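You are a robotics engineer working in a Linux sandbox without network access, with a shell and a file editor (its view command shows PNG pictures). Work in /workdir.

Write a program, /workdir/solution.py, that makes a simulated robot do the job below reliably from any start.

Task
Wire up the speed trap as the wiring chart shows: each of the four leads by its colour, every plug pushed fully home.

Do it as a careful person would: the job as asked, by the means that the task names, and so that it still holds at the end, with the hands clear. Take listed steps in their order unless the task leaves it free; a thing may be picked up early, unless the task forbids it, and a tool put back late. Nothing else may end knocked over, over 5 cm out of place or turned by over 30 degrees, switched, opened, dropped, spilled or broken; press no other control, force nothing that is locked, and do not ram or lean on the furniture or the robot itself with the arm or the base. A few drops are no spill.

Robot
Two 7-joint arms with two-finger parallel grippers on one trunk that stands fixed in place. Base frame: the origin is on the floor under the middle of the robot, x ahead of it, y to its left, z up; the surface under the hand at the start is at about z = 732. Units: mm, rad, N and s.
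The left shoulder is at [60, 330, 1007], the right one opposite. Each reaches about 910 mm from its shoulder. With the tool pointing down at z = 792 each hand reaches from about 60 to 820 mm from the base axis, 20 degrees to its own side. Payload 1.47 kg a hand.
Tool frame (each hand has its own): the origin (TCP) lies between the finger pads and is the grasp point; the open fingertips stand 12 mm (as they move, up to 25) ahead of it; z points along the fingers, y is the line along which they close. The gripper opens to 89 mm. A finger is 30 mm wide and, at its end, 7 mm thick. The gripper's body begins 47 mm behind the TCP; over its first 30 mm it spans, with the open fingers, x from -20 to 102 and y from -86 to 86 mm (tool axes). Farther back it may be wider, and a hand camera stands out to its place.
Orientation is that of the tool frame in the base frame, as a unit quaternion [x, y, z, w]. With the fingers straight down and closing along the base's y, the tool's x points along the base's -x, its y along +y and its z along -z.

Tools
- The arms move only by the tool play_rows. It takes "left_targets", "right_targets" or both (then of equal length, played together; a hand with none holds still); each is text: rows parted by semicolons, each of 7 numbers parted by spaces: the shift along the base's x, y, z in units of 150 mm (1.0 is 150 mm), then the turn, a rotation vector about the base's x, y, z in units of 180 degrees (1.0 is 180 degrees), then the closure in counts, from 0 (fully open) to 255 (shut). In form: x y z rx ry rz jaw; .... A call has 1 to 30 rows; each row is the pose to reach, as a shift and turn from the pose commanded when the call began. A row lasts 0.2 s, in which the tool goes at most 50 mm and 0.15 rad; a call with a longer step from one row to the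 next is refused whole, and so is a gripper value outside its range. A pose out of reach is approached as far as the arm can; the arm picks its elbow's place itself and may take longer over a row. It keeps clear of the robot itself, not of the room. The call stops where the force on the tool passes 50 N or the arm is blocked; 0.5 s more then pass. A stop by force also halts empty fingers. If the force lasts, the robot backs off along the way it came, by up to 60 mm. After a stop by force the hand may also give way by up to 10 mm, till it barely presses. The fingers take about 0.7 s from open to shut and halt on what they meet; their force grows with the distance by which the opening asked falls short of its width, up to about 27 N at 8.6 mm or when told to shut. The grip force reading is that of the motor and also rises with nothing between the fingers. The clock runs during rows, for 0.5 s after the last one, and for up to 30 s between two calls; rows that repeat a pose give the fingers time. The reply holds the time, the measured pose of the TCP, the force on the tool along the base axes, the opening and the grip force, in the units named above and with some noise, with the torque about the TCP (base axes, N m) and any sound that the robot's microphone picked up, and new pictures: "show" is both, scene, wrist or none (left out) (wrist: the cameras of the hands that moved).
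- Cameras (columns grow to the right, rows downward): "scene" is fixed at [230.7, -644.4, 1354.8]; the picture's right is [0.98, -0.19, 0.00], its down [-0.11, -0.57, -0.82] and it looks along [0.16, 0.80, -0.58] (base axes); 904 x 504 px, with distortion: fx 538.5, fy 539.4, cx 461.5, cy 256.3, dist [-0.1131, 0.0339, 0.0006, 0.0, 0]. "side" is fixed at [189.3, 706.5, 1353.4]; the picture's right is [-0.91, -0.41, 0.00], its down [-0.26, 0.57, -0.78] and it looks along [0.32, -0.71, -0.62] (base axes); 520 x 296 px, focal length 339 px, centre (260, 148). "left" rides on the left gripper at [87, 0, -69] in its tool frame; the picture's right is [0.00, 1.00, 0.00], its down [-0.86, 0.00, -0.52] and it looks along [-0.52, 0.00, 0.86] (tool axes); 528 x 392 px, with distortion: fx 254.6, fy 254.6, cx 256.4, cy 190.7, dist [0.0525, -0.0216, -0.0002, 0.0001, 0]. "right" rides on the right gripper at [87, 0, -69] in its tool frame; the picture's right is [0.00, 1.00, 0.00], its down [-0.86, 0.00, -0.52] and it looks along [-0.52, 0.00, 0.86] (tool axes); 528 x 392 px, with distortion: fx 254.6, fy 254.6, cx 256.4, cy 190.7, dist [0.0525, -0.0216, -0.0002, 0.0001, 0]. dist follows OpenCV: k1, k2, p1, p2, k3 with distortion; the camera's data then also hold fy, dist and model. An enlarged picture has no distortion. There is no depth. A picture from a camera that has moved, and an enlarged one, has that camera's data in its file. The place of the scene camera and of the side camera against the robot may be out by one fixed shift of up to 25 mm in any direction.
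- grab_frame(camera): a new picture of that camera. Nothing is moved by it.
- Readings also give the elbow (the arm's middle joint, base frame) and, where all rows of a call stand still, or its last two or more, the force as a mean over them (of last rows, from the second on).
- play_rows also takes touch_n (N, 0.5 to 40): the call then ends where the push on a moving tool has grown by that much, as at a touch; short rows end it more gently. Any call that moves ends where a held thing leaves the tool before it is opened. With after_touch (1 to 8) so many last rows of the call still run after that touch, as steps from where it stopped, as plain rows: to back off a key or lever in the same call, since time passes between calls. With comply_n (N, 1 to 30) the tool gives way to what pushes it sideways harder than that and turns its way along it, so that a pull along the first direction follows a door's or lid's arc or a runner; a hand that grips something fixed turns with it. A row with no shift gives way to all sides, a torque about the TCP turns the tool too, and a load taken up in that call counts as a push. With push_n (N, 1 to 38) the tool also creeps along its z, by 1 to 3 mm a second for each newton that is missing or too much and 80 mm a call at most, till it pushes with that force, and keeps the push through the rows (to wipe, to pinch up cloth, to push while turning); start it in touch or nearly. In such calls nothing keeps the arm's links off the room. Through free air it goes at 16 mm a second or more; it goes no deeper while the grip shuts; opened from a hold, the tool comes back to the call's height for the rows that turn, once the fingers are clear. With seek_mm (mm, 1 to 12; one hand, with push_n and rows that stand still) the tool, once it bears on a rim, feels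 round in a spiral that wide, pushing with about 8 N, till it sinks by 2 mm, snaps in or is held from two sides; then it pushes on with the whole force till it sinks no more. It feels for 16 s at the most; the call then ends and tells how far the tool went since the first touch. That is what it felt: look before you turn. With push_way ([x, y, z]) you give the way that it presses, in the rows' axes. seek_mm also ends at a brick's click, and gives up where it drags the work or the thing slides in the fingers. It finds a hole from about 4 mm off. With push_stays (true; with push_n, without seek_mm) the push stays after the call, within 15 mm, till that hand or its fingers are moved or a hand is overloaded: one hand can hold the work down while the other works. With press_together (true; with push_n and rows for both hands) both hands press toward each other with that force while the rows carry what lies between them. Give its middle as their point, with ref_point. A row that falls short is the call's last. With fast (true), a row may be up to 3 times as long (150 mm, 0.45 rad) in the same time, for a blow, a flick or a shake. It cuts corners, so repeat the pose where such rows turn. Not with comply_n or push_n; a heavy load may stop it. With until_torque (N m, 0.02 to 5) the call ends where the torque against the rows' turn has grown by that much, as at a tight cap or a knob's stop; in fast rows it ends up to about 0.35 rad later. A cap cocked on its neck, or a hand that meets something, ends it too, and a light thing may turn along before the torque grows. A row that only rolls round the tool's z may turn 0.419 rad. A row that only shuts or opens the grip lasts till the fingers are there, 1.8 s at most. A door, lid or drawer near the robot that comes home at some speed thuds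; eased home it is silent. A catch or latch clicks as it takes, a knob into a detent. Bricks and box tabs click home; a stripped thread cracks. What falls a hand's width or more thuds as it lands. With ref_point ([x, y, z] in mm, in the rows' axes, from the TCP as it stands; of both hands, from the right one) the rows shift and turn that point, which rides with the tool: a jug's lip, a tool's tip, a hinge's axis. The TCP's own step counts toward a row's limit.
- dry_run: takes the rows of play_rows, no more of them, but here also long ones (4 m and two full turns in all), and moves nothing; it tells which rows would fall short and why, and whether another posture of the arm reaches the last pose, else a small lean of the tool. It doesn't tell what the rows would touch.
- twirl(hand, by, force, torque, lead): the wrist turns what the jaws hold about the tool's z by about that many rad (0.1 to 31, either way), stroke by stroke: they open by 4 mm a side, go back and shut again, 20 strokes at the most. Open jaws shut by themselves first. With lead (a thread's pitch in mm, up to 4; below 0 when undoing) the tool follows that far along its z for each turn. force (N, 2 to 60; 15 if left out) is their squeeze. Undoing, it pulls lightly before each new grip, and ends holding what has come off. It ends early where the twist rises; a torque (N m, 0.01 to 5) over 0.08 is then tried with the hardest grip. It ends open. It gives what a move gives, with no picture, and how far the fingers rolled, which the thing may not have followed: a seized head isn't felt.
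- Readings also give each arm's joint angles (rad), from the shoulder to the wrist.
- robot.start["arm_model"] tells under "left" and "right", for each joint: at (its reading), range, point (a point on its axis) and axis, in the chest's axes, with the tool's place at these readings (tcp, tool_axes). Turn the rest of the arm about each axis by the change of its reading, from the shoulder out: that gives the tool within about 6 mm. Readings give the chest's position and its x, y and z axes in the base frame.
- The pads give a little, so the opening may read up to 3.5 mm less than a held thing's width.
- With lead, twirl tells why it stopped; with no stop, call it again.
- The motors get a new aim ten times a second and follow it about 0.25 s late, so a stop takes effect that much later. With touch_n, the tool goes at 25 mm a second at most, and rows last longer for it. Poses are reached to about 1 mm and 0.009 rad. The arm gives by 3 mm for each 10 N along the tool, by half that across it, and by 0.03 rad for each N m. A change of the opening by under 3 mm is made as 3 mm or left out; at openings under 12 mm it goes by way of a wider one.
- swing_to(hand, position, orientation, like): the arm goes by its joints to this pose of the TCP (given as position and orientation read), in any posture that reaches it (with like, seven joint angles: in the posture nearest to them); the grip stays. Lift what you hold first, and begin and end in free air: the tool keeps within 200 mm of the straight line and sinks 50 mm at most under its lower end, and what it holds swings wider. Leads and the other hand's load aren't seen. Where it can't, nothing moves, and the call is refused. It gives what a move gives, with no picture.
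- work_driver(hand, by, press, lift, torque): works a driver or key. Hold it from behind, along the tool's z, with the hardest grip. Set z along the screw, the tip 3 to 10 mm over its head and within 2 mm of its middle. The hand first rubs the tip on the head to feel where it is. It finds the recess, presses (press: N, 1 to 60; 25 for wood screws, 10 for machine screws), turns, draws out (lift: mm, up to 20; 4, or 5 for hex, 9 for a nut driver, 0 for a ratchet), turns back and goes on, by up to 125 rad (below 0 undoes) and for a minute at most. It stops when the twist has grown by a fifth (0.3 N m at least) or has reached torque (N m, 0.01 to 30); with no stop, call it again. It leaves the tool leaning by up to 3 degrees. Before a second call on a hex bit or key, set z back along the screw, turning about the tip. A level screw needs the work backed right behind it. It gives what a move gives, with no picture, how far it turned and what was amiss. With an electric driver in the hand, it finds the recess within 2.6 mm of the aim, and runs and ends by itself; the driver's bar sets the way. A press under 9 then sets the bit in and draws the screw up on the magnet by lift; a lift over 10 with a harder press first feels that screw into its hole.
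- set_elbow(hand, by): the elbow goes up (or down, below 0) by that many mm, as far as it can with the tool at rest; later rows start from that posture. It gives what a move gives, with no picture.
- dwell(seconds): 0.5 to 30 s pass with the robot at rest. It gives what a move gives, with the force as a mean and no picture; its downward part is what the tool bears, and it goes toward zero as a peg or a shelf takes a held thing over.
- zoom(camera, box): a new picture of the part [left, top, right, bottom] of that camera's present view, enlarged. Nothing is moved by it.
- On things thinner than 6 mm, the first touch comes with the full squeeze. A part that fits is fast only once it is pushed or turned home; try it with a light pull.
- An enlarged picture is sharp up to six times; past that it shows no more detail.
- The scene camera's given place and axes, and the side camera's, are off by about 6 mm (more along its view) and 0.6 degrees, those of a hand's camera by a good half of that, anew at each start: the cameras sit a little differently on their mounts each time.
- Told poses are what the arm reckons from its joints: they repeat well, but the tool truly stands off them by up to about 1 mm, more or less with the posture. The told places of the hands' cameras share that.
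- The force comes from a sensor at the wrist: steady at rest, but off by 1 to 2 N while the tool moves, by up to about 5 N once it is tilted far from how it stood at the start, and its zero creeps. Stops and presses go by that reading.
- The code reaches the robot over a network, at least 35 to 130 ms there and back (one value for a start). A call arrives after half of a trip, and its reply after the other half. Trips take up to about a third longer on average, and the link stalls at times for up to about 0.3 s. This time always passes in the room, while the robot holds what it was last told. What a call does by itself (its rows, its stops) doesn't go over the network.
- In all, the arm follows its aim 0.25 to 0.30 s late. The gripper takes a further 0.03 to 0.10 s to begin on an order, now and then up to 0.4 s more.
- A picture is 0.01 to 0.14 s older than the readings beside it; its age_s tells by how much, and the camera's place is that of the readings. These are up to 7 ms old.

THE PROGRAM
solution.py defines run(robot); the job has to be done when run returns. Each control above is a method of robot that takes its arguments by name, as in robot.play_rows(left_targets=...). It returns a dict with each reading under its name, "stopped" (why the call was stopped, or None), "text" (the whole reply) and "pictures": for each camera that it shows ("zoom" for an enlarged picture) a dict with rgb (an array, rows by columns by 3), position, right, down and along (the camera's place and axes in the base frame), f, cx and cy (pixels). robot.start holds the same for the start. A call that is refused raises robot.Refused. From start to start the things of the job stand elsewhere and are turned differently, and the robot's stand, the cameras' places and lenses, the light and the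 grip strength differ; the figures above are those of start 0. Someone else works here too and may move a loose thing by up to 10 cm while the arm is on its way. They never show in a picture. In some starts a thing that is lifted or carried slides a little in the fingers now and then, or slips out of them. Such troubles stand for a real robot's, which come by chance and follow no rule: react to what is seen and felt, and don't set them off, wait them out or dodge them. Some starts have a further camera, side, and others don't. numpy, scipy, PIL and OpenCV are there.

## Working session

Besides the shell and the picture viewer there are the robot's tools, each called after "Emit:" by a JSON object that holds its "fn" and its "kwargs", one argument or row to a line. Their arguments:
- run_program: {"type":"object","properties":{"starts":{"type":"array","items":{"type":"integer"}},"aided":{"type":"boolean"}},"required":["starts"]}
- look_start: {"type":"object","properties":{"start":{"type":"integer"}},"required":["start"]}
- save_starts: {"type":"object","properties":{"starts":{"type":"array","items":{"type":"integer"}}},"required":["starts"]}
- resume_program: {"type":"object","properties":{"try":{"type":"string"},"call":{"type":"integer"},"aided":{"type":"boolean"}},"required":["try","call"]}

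Start 0 reads:
clock: 0.0
left_position: [378.3, 266.5, 1100.7]
left_orientation: [0.0, 1.0, 0.0, 0.0]
left_contact_force: [0.0, 0.0, 0.0]
left_ft_torque: [0.0, 0.0, 0.0]
left_gripper_width: 88.8
left_finger_force: 0.1
left_joint angles: [1.314, -0.782, -0.7, 2.103, -0.475, 1.674, -2.419]
left_elbow: [47.1, 511.0, 1243.0]
right_position: [383.1, -81.6, 1107.0]
right_orientation: [0.0, 1.0, 0.001, 0.0]
right_contact_force: [0.0, 0.0, 0.0]
right_ft_torque: [0.0, 0.0, 0.0]
right_gripper_width: 88.8
right_finger_force: 0.0
right_joint angles: [0.756, -0.234, -0.087, 1.885, -0.019, 1.489, -2.468]
right_elbow: [51.0, -344.8, 1304.0]
chest position: [-0.0, 0.1, 1007.0]
chest axes: [[1.0, 0.0004, 0.0], [-0.0004, 1.0, 0.0], [0.0, 0.0, 1.0]]
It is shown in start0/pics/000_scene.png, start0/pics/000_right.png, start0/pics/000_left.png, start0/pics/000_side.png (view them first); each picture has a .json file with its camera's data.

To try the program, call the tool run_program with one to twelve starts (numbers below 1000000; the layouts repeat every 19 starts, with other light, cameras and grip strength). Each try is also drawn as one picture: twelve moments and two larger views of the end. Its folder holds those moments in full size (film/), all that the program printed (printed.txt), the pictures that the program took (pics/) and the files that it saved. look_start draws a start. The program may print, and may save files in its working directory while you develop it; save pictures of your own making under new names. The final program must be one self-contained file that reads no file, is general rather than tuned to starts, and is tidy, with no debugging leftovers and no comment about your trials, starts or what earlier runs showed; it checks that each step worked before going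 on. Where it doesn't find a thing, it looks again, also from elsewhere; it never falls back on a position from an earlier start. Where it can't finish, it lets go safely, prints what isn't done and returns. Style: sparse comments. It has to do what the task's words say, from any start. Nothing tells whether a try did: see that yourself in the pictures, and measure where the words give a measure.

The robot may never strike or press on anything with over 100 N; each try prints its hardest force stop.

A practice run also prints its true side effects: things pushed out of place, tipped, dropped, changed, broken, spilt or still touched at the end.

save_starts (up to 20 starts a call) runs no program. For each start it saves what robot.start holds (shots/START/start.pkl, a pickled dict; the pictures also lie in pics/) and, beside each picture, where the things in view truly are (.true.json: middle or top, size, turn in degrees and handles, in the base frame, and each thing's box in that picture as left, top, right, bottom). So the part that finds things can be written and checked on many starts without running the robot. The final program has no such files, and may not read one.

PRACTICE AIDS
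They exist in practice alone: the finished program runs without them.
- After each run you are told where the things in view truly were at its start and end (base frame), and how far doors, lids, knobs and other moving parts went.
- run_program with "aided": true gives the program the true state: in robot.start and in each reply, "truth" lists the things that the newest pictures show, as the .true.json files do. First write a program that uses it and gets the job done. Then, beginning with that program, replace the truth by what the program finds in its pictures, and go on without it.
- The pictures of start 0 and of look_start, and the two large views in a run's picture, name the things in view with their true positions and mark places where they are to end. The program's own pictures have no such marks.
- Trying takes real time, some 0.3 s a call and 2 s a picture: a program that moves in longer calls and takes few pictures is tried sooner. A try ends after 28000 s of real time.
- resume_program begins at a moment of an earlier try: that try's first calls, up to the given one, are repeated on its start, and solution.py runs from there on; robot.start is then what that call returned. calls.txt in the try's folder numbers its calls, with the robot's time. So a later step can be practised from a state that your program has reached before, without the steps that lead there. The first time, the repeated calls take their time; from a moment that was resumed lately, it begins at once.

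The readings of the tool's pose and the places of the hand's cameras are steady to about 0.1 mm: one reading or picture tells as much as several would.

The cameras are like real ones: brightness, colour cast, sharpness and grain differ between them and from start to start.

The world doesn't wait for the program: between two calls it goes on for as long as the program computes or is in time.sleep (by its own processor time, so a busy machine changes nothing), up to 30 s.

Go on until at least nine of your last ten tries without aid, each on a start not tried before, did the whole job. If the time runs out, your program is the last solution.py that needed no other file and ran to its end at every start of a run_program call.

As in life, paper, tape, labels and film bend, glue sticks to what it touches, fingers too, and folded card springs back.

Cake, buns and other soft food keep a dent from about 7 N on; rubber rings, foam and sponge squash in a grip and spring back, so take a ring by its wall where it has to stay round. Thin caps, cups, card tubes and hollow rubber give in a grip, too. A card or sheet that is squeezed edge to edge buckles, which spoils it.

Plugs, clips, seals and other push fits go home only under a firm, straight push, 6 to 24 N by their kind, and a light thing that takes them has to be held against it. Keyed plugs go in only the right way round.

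```bash
cd /workdir; ls -laR . | head -50; cat start0/pics/*.json; nproc; python3 -V; python3 -c "import cv2, scipy, numpy; print(cv2.__version__, scipy.__version__, numpy.__version__)"
```

```text
.:
total 16
drwxr-xr-x  4 agent agent 4096 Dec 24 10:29 .
drwxr-xr-x 22 root  root  4096 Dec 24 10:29 ..
drwxr-xr-x  2 agent agent 4096 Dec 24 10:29 pics
drwxr-xr-x  3 agent agent 4096 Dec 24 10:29 start0

./pics:
total 8
drwxr-xr-x 2 agent agent 4096 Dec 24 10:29 .
drwxr-xr-x 4 agent agent 4096 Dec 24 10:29 ..

./start0:
total 12
drwxr-xr-x 3 agent agent 4096 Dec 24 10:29 .
drwxr-xr-x 4 agent agent 4096 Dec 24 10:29 ..
drwxr-xr-x 2 agent agent 4096 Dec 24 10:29 pics

./start0/pics:
total 1460
drwxr-xr-x 2 agent agent   4096 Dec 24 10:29 .
drwxr-xr-x 3 agent agent   4096 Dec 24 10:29 ..
-rw-r--r-- 1 agent agent    267 Jan  1  1970 000_left.json
-rw-r--r-- 1 agent agent 309690 Jan  1  1970 000_left.png
-rw-r--r-- 1 agent agent    270 Jan  1  1970 000_right.json
-rw-r--r-- 1 agent agent 315106 Jan  1  1970 000_right.png
-rw-r--r-- 1 agent agent    271 Jan  1  1970 000_scene.json
-rw-r--r-- 1 agent agent 574910 Jan  1  1970 000_scene.png
-rw-r--r-- 1 agent agent    197 Jan  1  1970 000_side.json
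-rw-r--r-- 1 agent agent 264163 Jan  1  1970 000_side.png
{"position": [292.0, 267.3, 1170.0], "right": [-0.0025, 1.0, 0.0007], "down": [0.856, 0.0018, 0.517], "along": [0.517, 0.0019, -0.856], "f": 254.6, "cx": 256.4, "cy": 190.7, "fy": 254.6, "dist": [0.0525, -0.0216, -0.0002, 0.0001, 0], "model": "radial", "age_s": 0.02}{"position": [296.5, -81.4, 1176.4], "right": [-0.0014, 1.0, 0.0017], "down": [0.8559, 0.0002, 0.517], "along": [0.517, 0.0022, -0.8559], "f": 254.6, "cx": 256.4, "cy": 190.7, "fy": 254.6, "dist": [0.0525, -0.0216, -0.0002, 0.0001, 0], "model": "radial", "age_s": 0.027}{"position": [230.7, -644.4, 1354.8], "right": [0.9816, -0.1909, 0.0], "down": [-0.1102, -0.5666, -0.8166], "along": [0.1559, 0.8016, -0.5772], "f": 538.5, "cx": 461.5, "cy": 256.3, "fy": 539.4, "dist": [-0.1131, 0.0339, 0.0006, 0.0, 0], "model": "radial", "age_s": 0.09}{"position": [189.3, 706.5, 1353.4], "right": [-0.9118, -0.4107, 0.0], "down": [-0.2551, 0.5663, -0.7837], "along": [0.3219, -0.7146, -0.6211], "f": 339.3, "cx": 260.0, "cy": 148.0, "age_s": 0.092}2
Python 3.13.15
4.12.0 1.16.1 2.3.5
```

View /workdir/start0/pics/000_scene.png

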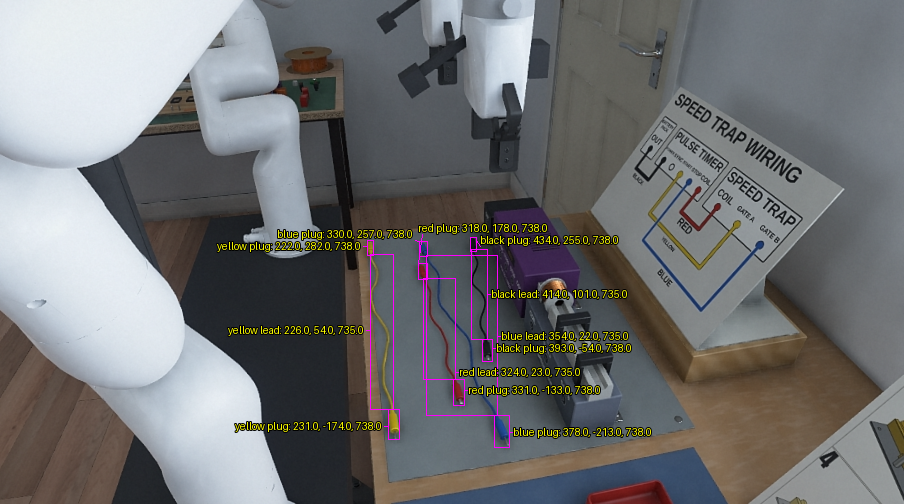

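View /workdir/start0/pics/000_right.png

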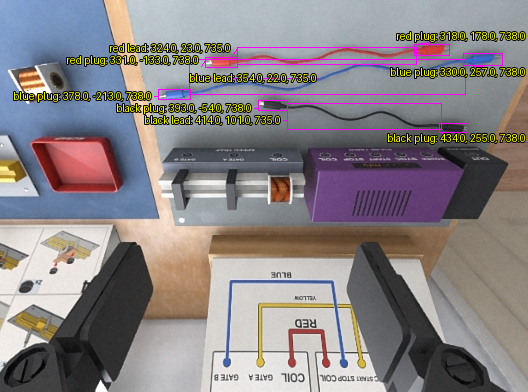

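View /workdir/start0/pics/000_left.png

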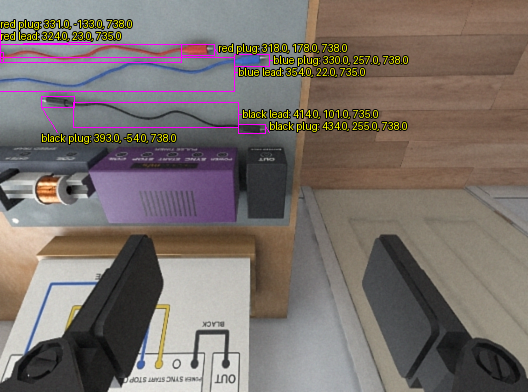

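View /workdir/start0/pics/000_side.png

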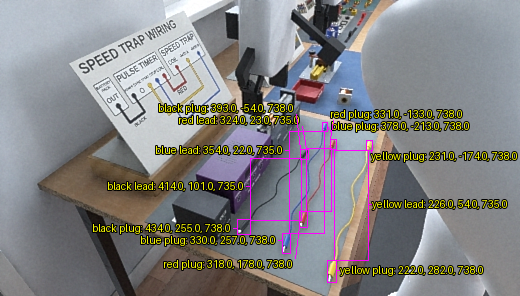

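Emit:
{"fn": "save_starts", "kwargs": {
  "starts": [0,1,2,3,4,5,6,7,8,9,10,11,12,13,14,15,16,17,18]
}}

```text
shots/0: start.pkl, pics/000_scene.true.json, pics/000_right.true.json, pics/000_left.true.json, pics/000_side.true.json
shots/1: start.pkl, pics/000_scene.true.json, pics/000_right.true.json, pics/000_left.true.json, pics/000_side.true.json
shots/2: start.pkl, pics/000_scene.true.json, pics/000_right.true.json, pics/000_left.true.json, pics/000_side.true.json
shots/3: start.pkl, pics/000_scene.true.json, pics/000_right.true.json, pics/000_left.true.json, pics/000_side.true.json
shots/4: start.pkl, pics/000_scene.true.json, pics/000_right.true.json, pics/000_left.true.json, pics/000_side.true.json
shots/5: start.pkl, pics/000_scene.true.json, pics/000_right.true.json, pics/000_left.true.json, pics/000_side.true.json
shots/6: start.pkl, pics/000_scene.true.json, pics/000_right.true.json, pics/000_left.true.json, pics/000_side.true.json
shots/7: start.pkl, pics/000_scene.true.json, pics/000_right.true.json, pics/000_left.true.json, pics/000_side.true.json
shots/8: start.pkl, pics/000_scene.true.json, pics/000_right.true.json, pics/000_left.true.json, pics/000_side.true.json
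shots/9: start.pkl, pics/000_scene.true.json, pics/000_right.true.json, pics/000_left.true.json, pics/000_side.true.json
shots/10: start.pkl, pics/000_scene.true.json, pics/000_right.true.json, pics/000_left.true.json, pics/000_side.true.json
shots/11: start.pkl, pics/000_scene.true.json, pics/000_right.true.json, pics/000_left.true.json, pics/000_side.true.json
shots/12: start.pkl, pics/000_scene.true.json, pics/000_right.true.json, pics/000_left.true.json, pics/000_side.true.json
shots/13: start.pkl, pics/000_scene.true.json, pics/000_right.true.json, pics/000_left.true.json, pics/000_side.true.json
shots/14: start.pkl, pics/000_scene.true.json, pics/000_right.true.json, pics/000_left.true.json, pics/000_side.true.json
shots/15: start.pkl, pics/000_scene.true.json, pics/000_right.true.json, pics/000_left.true.json, pics/000_side.true.json
shots/16: start.pkl, pics/000_scene.true.json, pics/000_right.true.json, pics/000_left.true.json, pics/000_side.true.json
shots/17: start.pkl, pics/000_scene.true.json, pics/000_right.true.json, pics/000_left.true.json, pics/000_side.true.json
shots/18: start.pkl, pics/000_scene.true.json, pics/000_right.true.json, pics/000_left.true.json, pics/000_side.true.json
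```

```bash
cd /workdir; ls shots/0 shots/0/pics; cat shots/0/pics/000_scene.true.json; echo; python3 -c "
import pickle
d=pickle.load(open('shots/0/start.pkl','rb'))
for k,v in d.items():
    if k=='pictures':
        for c,p in v.items(): print(c,{a:(b if a!='rgb' else b.shape) for a,b in p.items()})
    else: print(k,':',repr(v))
"
```

```text
shots/0:
pics
start.pkl

shots/0/pics:
000_left.json
000_left.png
000_left.true.json
000_right.json
000_right.png
000_right.true.json
000_scene.json
000_scene.png
000_scene.true.json
000_side.json
000_side.png
000_side.true.json
{"time_s": 0.0, "things": [{"name": "yellow lead", "centre": [226.0, 54.0, 735.0], "corners": [[222.0, 258.0, 738.0], [230.0, -150.0, 738.0], [230.0, -150.0, 738.0], [222.0, 258.0, 738.0]], "top_z": 738.0, "box": [370, 254, 393, 409]}, {"name": "yellow plug", "centre": [222.0, 282.0, 738.0], "size": [12.0, 12.0, 52.0], "yaw": 8.0, "tilt": 90, "foot_top_z": [732.0, 744.0], "box": [367, 240, 373, 255]}, {"name": "yellow plug", "centre": [231.0, -174.0, 738.0], "size": [12.0, 12.0, 52.0], "yaw": 20.0, "tilt": 90, "foot_top_z": [732.0, 744.0], "box": [388, 409, 399, 439]}, {"name": "blue lead", "centre": [354.0, 22.0, 735.0], "corners": [[333.0, 233.0, 738.0], [376.0, -189.0, 738.0], [376.0, -189.0, 738.0], [333.0, 233.0, 738.0]], "top_z": 738.0, "box": [426, 255, 497, 415]}, {"name": "blue plug", "centre": [330.0, 257.0, 738.0], "size": [12.0, 12.0, 52.0], "yaw": 11.0, "tilt": 90, "foot_top_z": [732.0, 745.0], "box": [419, 241, 427, 256]}, {"name": "blue plug", "centre": [378.0, -213.0, 738.0], "size": [12.0, 12.0, 52.0], "yaw": 12.0, "tilt": 90, "foot_top_z": [732.0, 744.0], "box": [494, 415, 509, 447]}, {"name": "red lead", "centre": [324.0, 23.0, 735.0], "corners": [[319.0, 157.0, 738.0], [330.0, -111.0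, 738.0], [330.0, -111.0, 738.0], [319.0, 157.0, 738.0]], "top_z": 738.0, "box": [423, 278, 455, 379]}, {"name": "red plug", "centre": [318.0, 178.0, 738.0], "size": [12.0, 12.0, 48.0], "yaw": 177.0, "tilt": 90, "foot_top_z": [732.0, 745.0], "box": [418, 263, 427, 279]}, {"name": "red plug", "centre": [331.0, -133.0, 738.0], "size": [12.0, 12.0, 48.0], "yaw": 107.0, "tilt": 90, "foot_top_z": [732.0, 744.0], "box": [453, 379, 464, 405]}, {"name": "black lead", "centre": [414.0, 101.0, 735.0], "corners": [[396.0, -32.0, 738.0], [396.0, -32.0, 738.0], [431.0, 234.0, 738.0], [431.0, 234.0, 738.0]], "top_z": 738.0, "box": [471, 249, 487, 339]}, {"name": "black plug", "centre": [434.0, 255.0, 738.0], "size": [12.0, 12.0, 48.0], "yaw": 145.0, "tilt": 90, "foot_top_z": [732.0, 744.0], "box": [470, 237, 476, 251]}, {"name": "black plug", "centre": [393.0, -54.0, 738.0], "size": [12.0, 12.0, 48.0], "yaw": 19.0, "tilt": 90, "foot_top_z": [732.0, 744.0], "box": [482, 339, 492, 361]}]}
stopped : None
text : 'clock: 0.0\nleft_position: [378.3, 266.5, 1100.7]\nleft_orientation: [0.0, 1.0, 0.0, 0.0]\nleft_contact_force: [0.0, 0.0, 0.0]\nleft_ft_torque: [0.0, 0.0, 0.0]\nleft_gripper_width: 88.8\nleft_finger_force: 0.1\nleft_joint angles: [1.314, -0.782, -0.7, 2.103, -0.475, 1.674, -2.419]\nleft_elbow: [47.1, 511.0, 1243.0]\nright_position: [383.1, -81.6, 1107.0]\nright_orientation: [0.0, 1.0, 0.001, 0.0]\nright_contact_force: [0.0, 0.0, 0.0]\nright_ft_torque: [0.0, 0.0, 0.0]\nright_gripper_width: 88.8\nright_finger_force: 0.0\nright_joint angles: [0.756, -0.234, -0.087, 1.885, -0.019, 1.489, -2.468]\nright_elbow: [51.0, -344.8, 1304.0]\nchest position: [-0.0, 0.1, 1007.0]\nchest axes: [[1.0, 0.0004, 0.0], [-0.0004, 1.0, 0.0], [0.0, 0.0, 1.0]]'
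clock : 0.0
left_position : [378.3, 266.5, 1100.7]
left_orientation : [0.0, 1.0, 0.0, 0.0]
left_contact_force : [0.0, 0.0, 0.0]
left_ft_torque : [0.0, 0.0, 0.0]
left_gripper_width : 88.8
left_finger_force : 0.1
left_joint angles : [1.314, -0.782, -0.7, 2.103, -0.475, 1.674, -2.419]
left_elbow : [47.1, 511.0, 1243.0]
right_position : [383.1, -81.6, 1107.0]
right_orientation : [0.0, 1.0, 0.001, 0.0]
right_contact_force : [0.0, 0.0, 0.0]
right_ft_torque : [0.0, 0.0, 0.0]
right_gripper_width : 88.8
right_finger_force : 0.0
right_joint angles : [0.756, -0.234, -0.087, 1.885, -0.019, 1.489, -2.468]
right_elbow : [51.0, -344.8, 1304.0]
chest position : [-0.0, 0.1, 1007.0]
chest axes : [[1.0, 0.0004, 0.0], [-0.0004, 1.0, 0.0], [0.0, 0.0, 1.0]]
scene {'position': array([ 230.7, -644.4, 1354.8]), 'right': array([ 0.9816, -0.1909,  0.    ]), 'down': array([-0.1102, -0.5666, -0.8166]), 'along': array([ 0.1559,  0.8016, -0.5772]), 'f': 538.5, 'cx': 461.5, 'cy': 256.3, 'fy': 539.4, 'dist': array([-0.1131,  0.0339,  0.0006,  0.    ,  0.    ]), 'model': 'radial', 'age_s': 0.09, 'rgb': (504, 904, 3)}
right {'position': array([ 296.5,  -81.4, 1176.4]), 'right': array([-0.0014,  1.    ,  0.0017]), 'down': array([8.559e-01, 2.000e-04, 5.170e-01]), 'along': array([ 0.517 ,  0.0022, -0.8559]), 'f': 254.6, 'cx': 256.4, 'cy': 190.7, 'fy': 254.6, 'dist': array([ 0.0525, -0.0216, -0.0002,  0.0001,  0.    ]), 'model': 'radial', 'age_s': 0.027, 'rgb': (392, 528, 3)}
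left {'position': array([ 292. ,  267.3, 1170. ]), 'right': array([-2.5e-03,  1.0e+00,  7.0e-04]), 'down': array([0.856 , 0.0018, 0.517 ]), 'along': array([ 0.517 ,  0.0019, -0.856 ]), 'f': 254.6, 'cx': 256.4, 'cy': 190.7, 'fy': 254.6, 'dist': array([ 0.0525, -0.0216, -0.0002,  0.0001,  0.    ]), 'model': 'radial', 'age_s': 0.02, 'rgb': (392, 528, 3)}
side {'position': array([ 189.3,  706.5, 1353.4]), 'right': array([-0.9118, -0.4107,  0.    ]), 'down': array([-0.2551,  0.5663, -0.7837]), 'along': array([ 0.3219, -0.7146, -0.6211]), 'f': 339.3, 'cx': 260.0, 'cy': 148.0, 'age_s': 0.092, 'rgb': (296, 520, 3)}
arm_model : {'left': {'at': [1.31476, -0.78156, -0.7004, 2.10347, -0.47438, 1.67429, -2.41903], 'range': [[-3.05433, 3.05433], [-2.02458, 2.05949], [-3.05433, 3.05433], [-0.05236, 3.15905], [-3.05433, 3.05433], [-1.65806, 3.10669], [-3.05433, 3.05433]], 'point': [[60.0, 330.0, 0.0], [60.0, 330.0, 0.0], [7.7, 529.6, 208.0], [47.7, 510.6, 236.3], [321.3, 316.7, 340.3], [321.3, 316.7, 340.3], [378.3, 266.4, 243.3]], 'axis': [[0.0, 0.0, -1.0], [0.9674, 0.2533, 0.0], [0.1784, -0.6814, -0.7099], [0.6237, 0.6363, -0.454], [-0.7462, 0.6576, -0.1035], [0.6611, 0.7503, 0.0004], [-0.0003, -0.0002, 1.0]], 'slides': [False, False, False, False, False, False, False], 'tcp': [378.4, 266.5, 93.5], 'tool_axes': [[-1.0, -0.0002, -0.0003], [-0.0002, 1.0, 0.0002], [0.0003, 0.0002, -1.0]]}, 'right': {'at': [0.7559, -0.233, -0.08674, 1.88408, -0.01955, 1.48877, -2.46755], 'range': [[-3.05433, 3.05433], [-2.02458, 2.05949], [-3.05433, 3.05433], [-0.05236, 3.15905], [-3.05433, 3.05433], [-1.65806, 3.10669], [-3.05433, 3.05433]], 'point': [[60.0, -330.0, 0.0], [60.0, -330.0, 0.0], [10.8, -376.4, 285.1], [50.9, -344.8, 297.2], [323.7, -129.3, 346.6], [323.7, -129.3, 346.6], [383.1, -81.8, 249.7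]], 'axis': [[0.0, 0.0, 1.0], [-0.686, 0.7276, 0.0], [-0.168, -0.1584, 0.973], [-0.6221, 0.7827, 0.02], [0.7792, 0.6215, -0.081], [-0.6235, 0.7818, 0.0005], [0.0004, 0.001, -1.0]], 'slides': [False, False, False, False, False, False, False], 'tcp': [383.2, -81.6, 99.9], 'tool_axes': [[-1.0, 0.0009, -0.0004], [0.0009, 1.0, 0.001], [0.0004, 0.001, -1.0]]}}
```

```bash
cd /workdir; mkdir -p v; cat > mont.py <<'E'
import pickle,cv2,numpy as np,sys
def mont(ims,cols,fn):
    h=max(i.shape[0] for i in ims); w=max(i.shape[1] for i in ims)
    rows=(len(ims)+cols-1)//cols
    M=np.zeros((rows*h,cols*w,3),np.uint8)
    for k,i in enumerate(ims):
        r,c=divmod(k,cols); M[r*h:r*h+i.shape[0],c*w:c*w+i.shape[1]]=i
    cv2.imwrite(fn,M[:,:,::-1])
if __name__=='__main__':
    D=[pickle.load(open(f'shots/{s}/start.pkl','rb')) for s in range(19)]
    for s,d in enumerate(D):
        print(s,list(d['pictures']),[p['rgb'].shape[:2] for p in d['pictures'].values()],d['left_position'],d['right_position'],d['pictures']['scene']['position'],d['pictures']['left']['f'])
    for g in range(0,19,4):
        ims=[]
        for s in range(g,min(19,g+4)):
            im=D[s]['pictures']['scene']['rgb'].copy(); cv2.putText(im,str(s),(10,30),0,1,(255,0,0),2); ims.append(im)
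        mont(ims,2,f'v/scene{g}.png')
E
python3 mont.py
```

```text
0 ['scene', 'right', 'left', 'side'] [(504, 904), (392, 528), (392, 528), (296, 520)] [378.3, 266.5, 1100.7] [383.1, -81.6, 1107.0] [ 230.7 -644.4 1354.8] 254.6
1 ['scene', 'right', 'left', 'side'] [(504, 904), (392, 528), (392, 528), (296, 520)] [363.1, 146.2, 1091.5] [421.9, -189.3, 1078.1] [ 208.2  554.3 1474.3] 254.6
2 ['scene', 'right', 'left', 'side'] [(504, 904), (392, 528), (392, 528), (296, 520)] [390.2, 36.6, 1082.5] [443.0, -306.9, 1011.9] [ 147.4 -256.6 1711.2] 254.6
3 ['scene', 'right', 'left', 'side'] [(504, 904), (392, 528), (392, 528), (296, 520)] [446.3, 123.9, 1048.1] [393.7, -243.1, 1077.7] [ 123.7  683.6 1086. ] 254.6
4 ['scene', 'right', 'left', 'side'] [(504, 904), (392, 528), (392, 528), (296, 520)] [396.9, 239.1, 1109.6] [457.1, -71.8, 1043.5] [  99.9  733.4 1178.7] 254.6
5 ['scene', 'right', 'left', 'side'] [(504, 904), (392, 528), (392, 528), (296, 520)] [418.5, 199.1, 1080.3] [444.8, -128.2, 1033.3] [  43.3 -814.6 1076.2] 254.6
6 ['scene', 'right', 'left', 'side'] [(504, 904), (392, 528), (392, 528), (296, 520)] [418.7, 197.0, 1031.5] [412.0, -210.5, 1068.8] [ 196.9  749.5 1122. ] 254.6
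7 ['scene', 'right', 'left', 'side'] [(504, 904), (392, 528), (392, 528), (296, 520)] [454.4, 86.0, 1031.4] [385.2, -255.4, 1078.0] [ 182.2   41.7 1696.2] 254.6
8 ['scene', 'right', 'left', 'side'] [(504, 904), (392, 528), (392, 528), (296, 520)] [378.8, 265.8, 1067.8] [384.5, -74.7, 1072.7] [ 262.6  730.7 1324. ] 254.6
9 ['scene', 'right', 'left', 'side'] [(504, 904), (392, 528), (392, 528), (296, 520)] [408.6, 217.3, 1034.6] [427.1, -177.7, 1069.0] [ 199.   725.  1104.5] 254.6
10 ['scene', 'right', 'left', 'side'] [(504, 904), (392, 528), (392, 528), (296, 520)] [357.8, 159.5, 1101.8] [433.4, -163.5, 1055.1] [ 177.5 -718.  1349.3] 254.6
11 ['scene', 'right', 'left', 'side'] [(504, 904), (392, 528), (392, 528), (296, 520)] [384.1, 257.3, 1057.5] [434.1, -161.6, 1050.3] [  92.  -661.6 1177. ] 254.6
12 ['scene', 'right', 'left', 'side'] [(504, 904), (392, 528), (392, 528), (296, 520)] [384.3, 73.8, 1103.4] [341.9, -188.7, 1119.5] [ 475.9 -168.1 2105.3] 254.6
13 ['scene', 'right', 'left', 'side'] [(504, 904), (392, 528), (392, 528), (296, 520)] [423.5, 185.0, 1013.2] [369.7, -129.5, 1118.0] [1.0000e+00 9.2700e+01 2.0492e+03] 254.6
14 ['scene', 'right', 'left', 'side'] [(504, 904), (392, 528), (392, 528), (296, 520)] [388.3, 251.8, 1106.1] [447.3, -119.9, 1025.4] [ 128.4 -677.4 1227. ] 254.6
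15 ['scene', 'right', 'left', 'side'] [(504, 904), (392, 528), (392, 528), (296, 520)] [415.9, 203.0, 1019.1] [424.1, -185.2, 1069.7] [  47.8  699.4 1083.2] 254.6
16 ['scene', 'right', 'left', 'side'] [(504, 904), (392, 528), (392, 528), (296, 520)] [460.0, 48.2, 989.6] [391.7, -245.6, 1101.4] [ 168.2  -67.3 1709.1] 254.6
17 ['scene', 'right', 'left', 'side'] [(504, 904), (392, 528), (392, 528), (296, 520)] [408.6, 218.8, 1052.3] [366.2, -138.2, 1095.5] [ 214.6  638.  1362. ] 254.6
18 ['scene', 'right', 'left', 'side'] [(504, 904), (392, 528), (392, 528), (296, 520)] [409.4, 292.4, 1071.5] [390.1, -32.3, 1097.7] [  83.8  819.2 1069.6] 254.6
```

View /workdir/v/scene0.png

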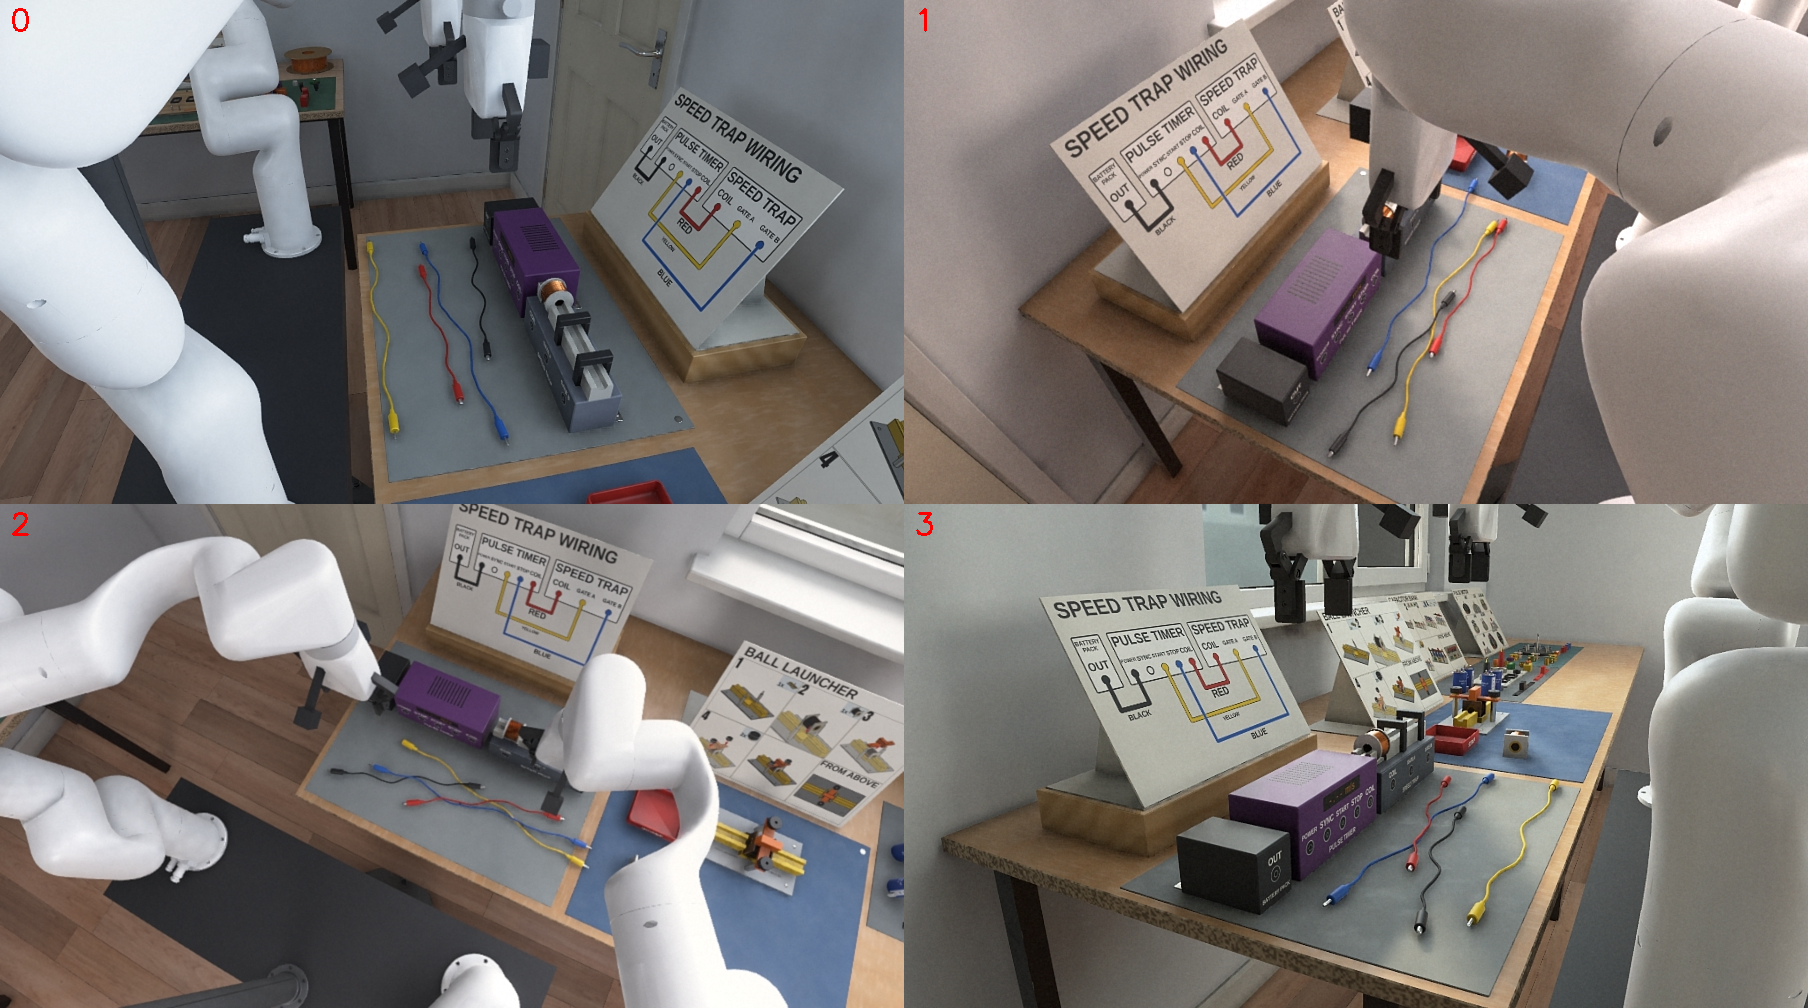

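View /workdir/v/scene4.png

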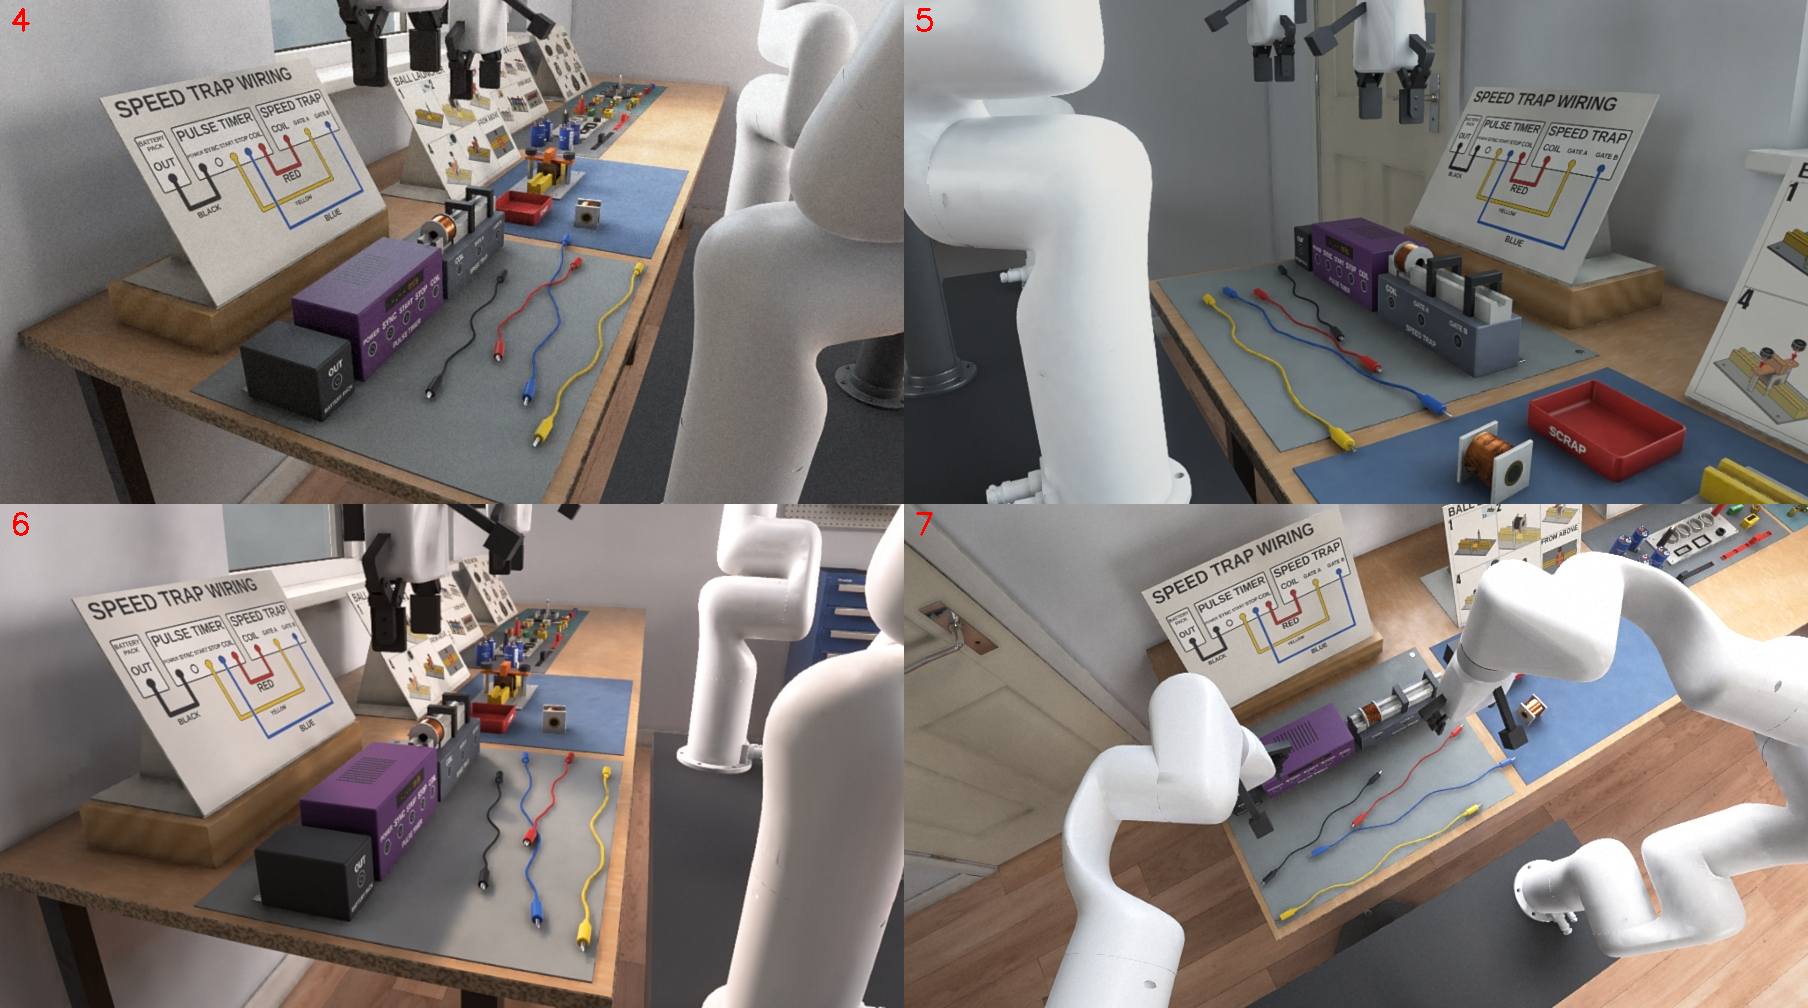

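View /workdir/v/scene8.png

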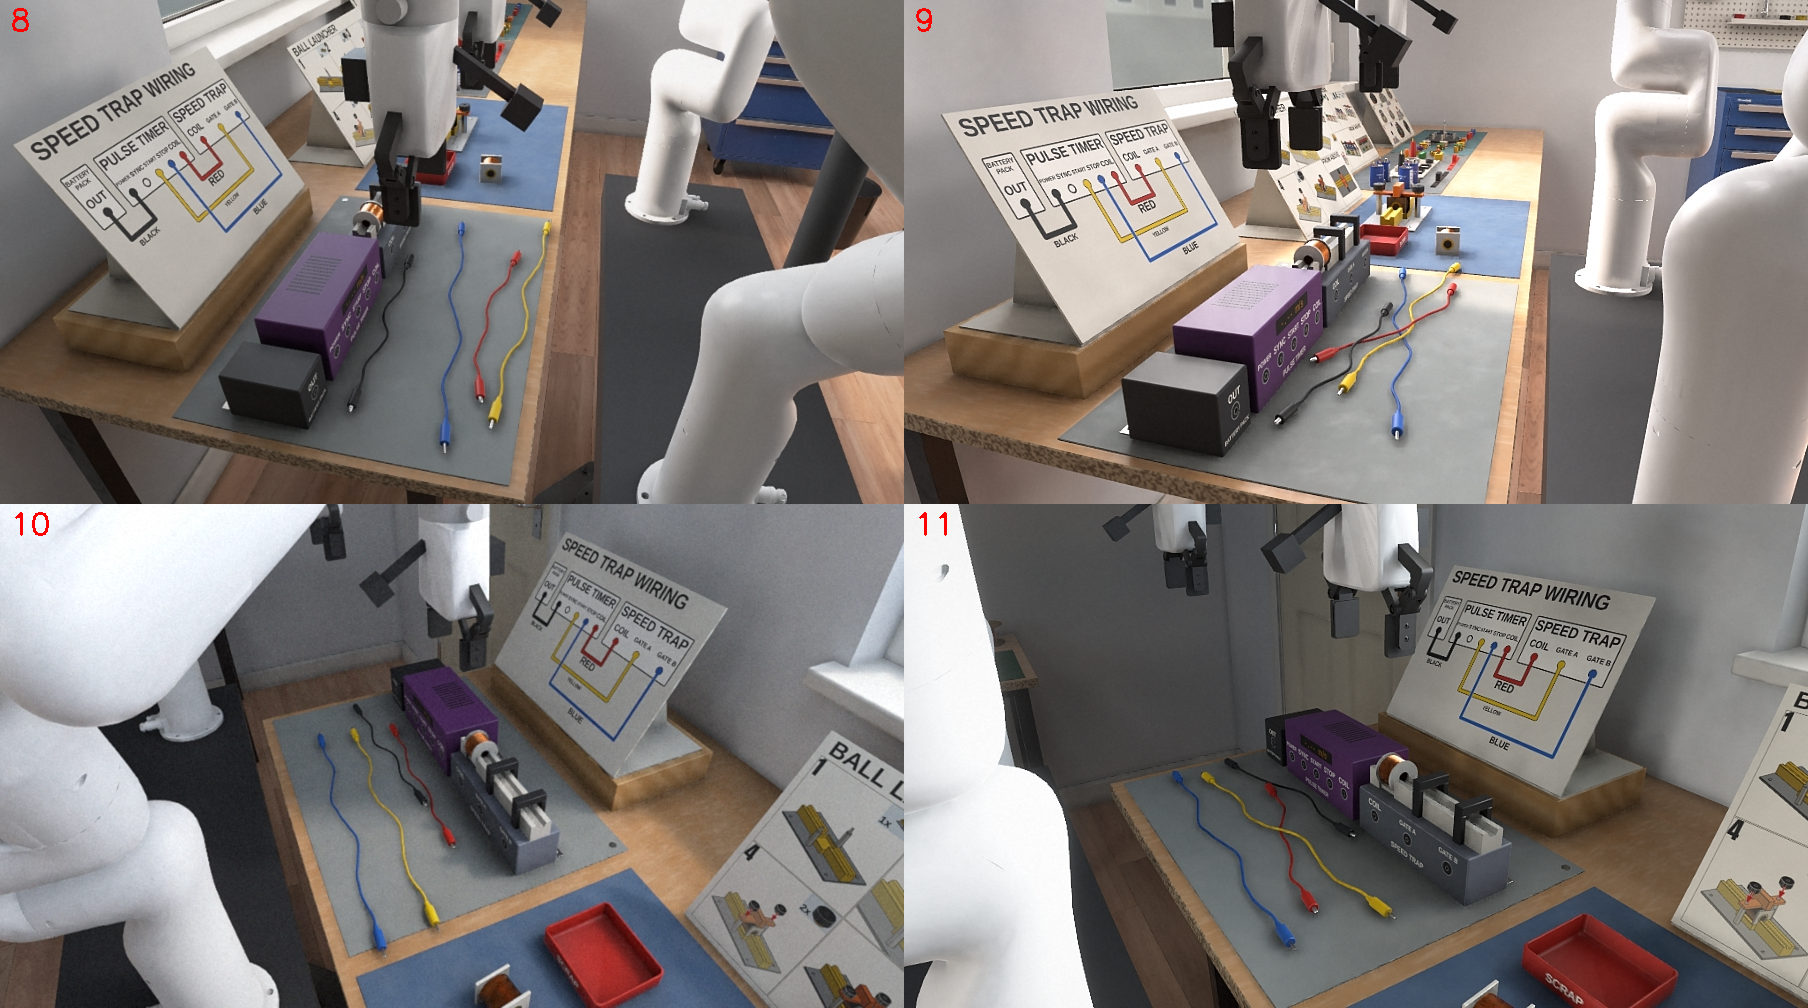

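```bash
cd /workdir; python3 - <<'E'
import json,glob,pickle,cv2,numpy as np
from mont import mont
for s in range(19):
    T={}
    for f in glob.glob(f'shots/{s}/pics/*.true.json'):
        for t in json.load(open(f))['things']:
            T[(t['name'],tuple(t['centre']))]=t
    print(s,' '.join(f"{k[0][:3]}{[int(x) for x in k[1]]}" for k in sorted(T) if 'plug' in k[0]), set(k[0] for k in T if 'plug' not in k[0] and 'lead' not in k[0]))
D=[pickle.load(open(f'shots/{s}/start.pkl','rb')) for s in range(19)]
ims=[]
for s in range(12,19):
    im=cv2.resize(D[s]['pictures']['scene']['rgb'],None,fx=.7,fy=.7,interpolation=cv2.INTER_AREA); cv2.putText(im,str(s),(10,30),0,1,(255,0,0),2); ims.append(im)
mont(ims,3,'v/a.png')
E
```

```text
0 bla[393, -54, 738] bla[434, 255, 738] blu[330, 257, 738] blu[378, -213, 738] red[318, 178, 738] red[331, -133, 738] yel[222, 282, 738] yel[231, -174, 738] set()
1 bla[354, -56, 738] bla[394, 252, 738] blu[408, 113, 738] blu[418, -359, 738] red[329, -270, 738] red[337, 42, 738] yel[329, 193, 738] yel[345, -257, 738] {'new coil', 'scrap tray', 'wiring chart'}
2 bla[333, 136, 738] bla[435, -158, 738] blu[381, 54, 738] blu[413, -418, 737] red[343, -53, 738] red[445, -343, 738] yel[376, -426, 736] yel[460, 23, 738] {'new coil', 'scrap tray'}
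3 bla[309, 155, 738] bla[363, -150, 738] blu[366, -323, 738] blu[413, 147, 738] red[368, 33, 738] red[427, -273, 738] yel[257, -338, 738] yel[262, 118, 738] {'new coil', 'scrap tray', 'wiring chart'}
4 bla[387, 206, 738] bla[423, -103, 738] blu[281, 169, 738] blu[372, -293, 738] red[327, -202, 738] red[346, 102, 738] yel[226, -226, 738] yel[244, 229, 738] {'new coil', 'scrap tray', 'wiring chart'}
5 bla[384, -93, 738] bla[427, 216, 738] blu[306, 147, 738] blu[389, -318, 738] red[348, 112, 738] red[378, -198, 738] yel[267, 126, 738] yel[274, -330, 737] {'new coil', 'scrap tray', 'wiring chart'}
6 bla[354, 146, 738] bla[406, -161, 738] blu[283, 199, 738] blu[383, -262, 738] red[307, -280, 738] red[322, 31, 738] yel[230, 225, 738] yel[240, -231, 738] {'new coil', 'scrap tray', 'wiring chart'}
7 bla[367, 155, 738] bla[449, -146, 738] blu[334, -429, 737] blu[365, 42, 738] red[383, -67, 738] red[455, -370, 738] yel[280, -298, 738] yel[281, 158, 738] {'new coil', 'wiring chart'}
8 bla[480, 255, 738] bla[495, -56, 738] blu[351, 287, 738] blu[429, -179, 738] red[316, -103, 738] red[323, 204, 738] yel[271, -216, 738] yel[298, 240, 738] set()
9 bla[403, -132, 738] bla[438, 177, 738] blu[316, 167, 738] blu[415, -294, 738] red[320, -239, 738] red[444, 37, 738] yel[331, -347, 738] yel[394, 99, 738] {'new coil', 'scrap tray', 'wiring chart'}
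10 bla[386, 240, 738] bla[407, -71, 738] blu[258, -308, 738] blu[292, 163, 738] red[413, -176, 738] red[430, 135, 738] yel[334, -301, 738] yel[356, 155, 738] {'new coil', 'scrap tray', 'wiring chart'}
11 bla[446, 300, 738] bla[492, -8, 738] blu[318, -173, 738] blu[348, 298, 738] red[370, -131, 738] red[460, 166, 738] yel[390, 266, 738] yel[434, -186, 738] {'new coil', 'scrap tray'}
12 bla[369, 119, 738] bla[397, -191, 738] blu[303, 66, 738] blu[304, -406, 738] red[405, -377, 738] red[428, -67, 738] yel[259, -275, 738] yel[263, 181, 738] set()
13 bla[326, 249, 738] bla[362, -57, 738] blu[395, 96, 738] blu[402, -375, 738] red[342, 172, 738] red[431, -124, 738] yel[230, 246, 738] yel[234, -210, 738] {'wiring chart'}
14 bla[385, 218, 738] bla[427, -90, 738] blu[301, 257, 738] blu[372, -210, 738] red[335, 73, 738] red[442, -219, 738] yel[223, 300, 738] yel[253, -155, 738] {'new coil', 'scrap tray', 'wiring chart'}
15 bla[376, 246, 738] bla[392, -65, 738] blu[290, 95, 738] blu[369, -371, 738] red[400, -286, 738] red[431, 24, 738] yel[232, 193, 738] yel[247, -263, 738] {'new coil', 'scrap tray', 'wiring chart'}
16 bla[480, -204, 738] bla[538, 102, 738] blu[470, -440, 738] blu[539, 26, 738] red[493, -71, 738] red[507, -382, 738] yel[332, 46, 738] yel[352, -409, 738] set()
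17 bla[363, 202, 738] bla[459, -94, 738] blu[405, -290, 738] blu[444, 180, 738] red[339, -297, 738] red[459, -10, 738] yel[223, 227, 738] yel[227, -229, 738] set()
18 bla[397, 314, 738] bla[438, 6, 738] blu[344, -225, 737] blu[442, 234, 738] red[343, 181, 738] red[432, -118, 738] yel[219, 308, 738] yel[238, -148, 738] set()
```

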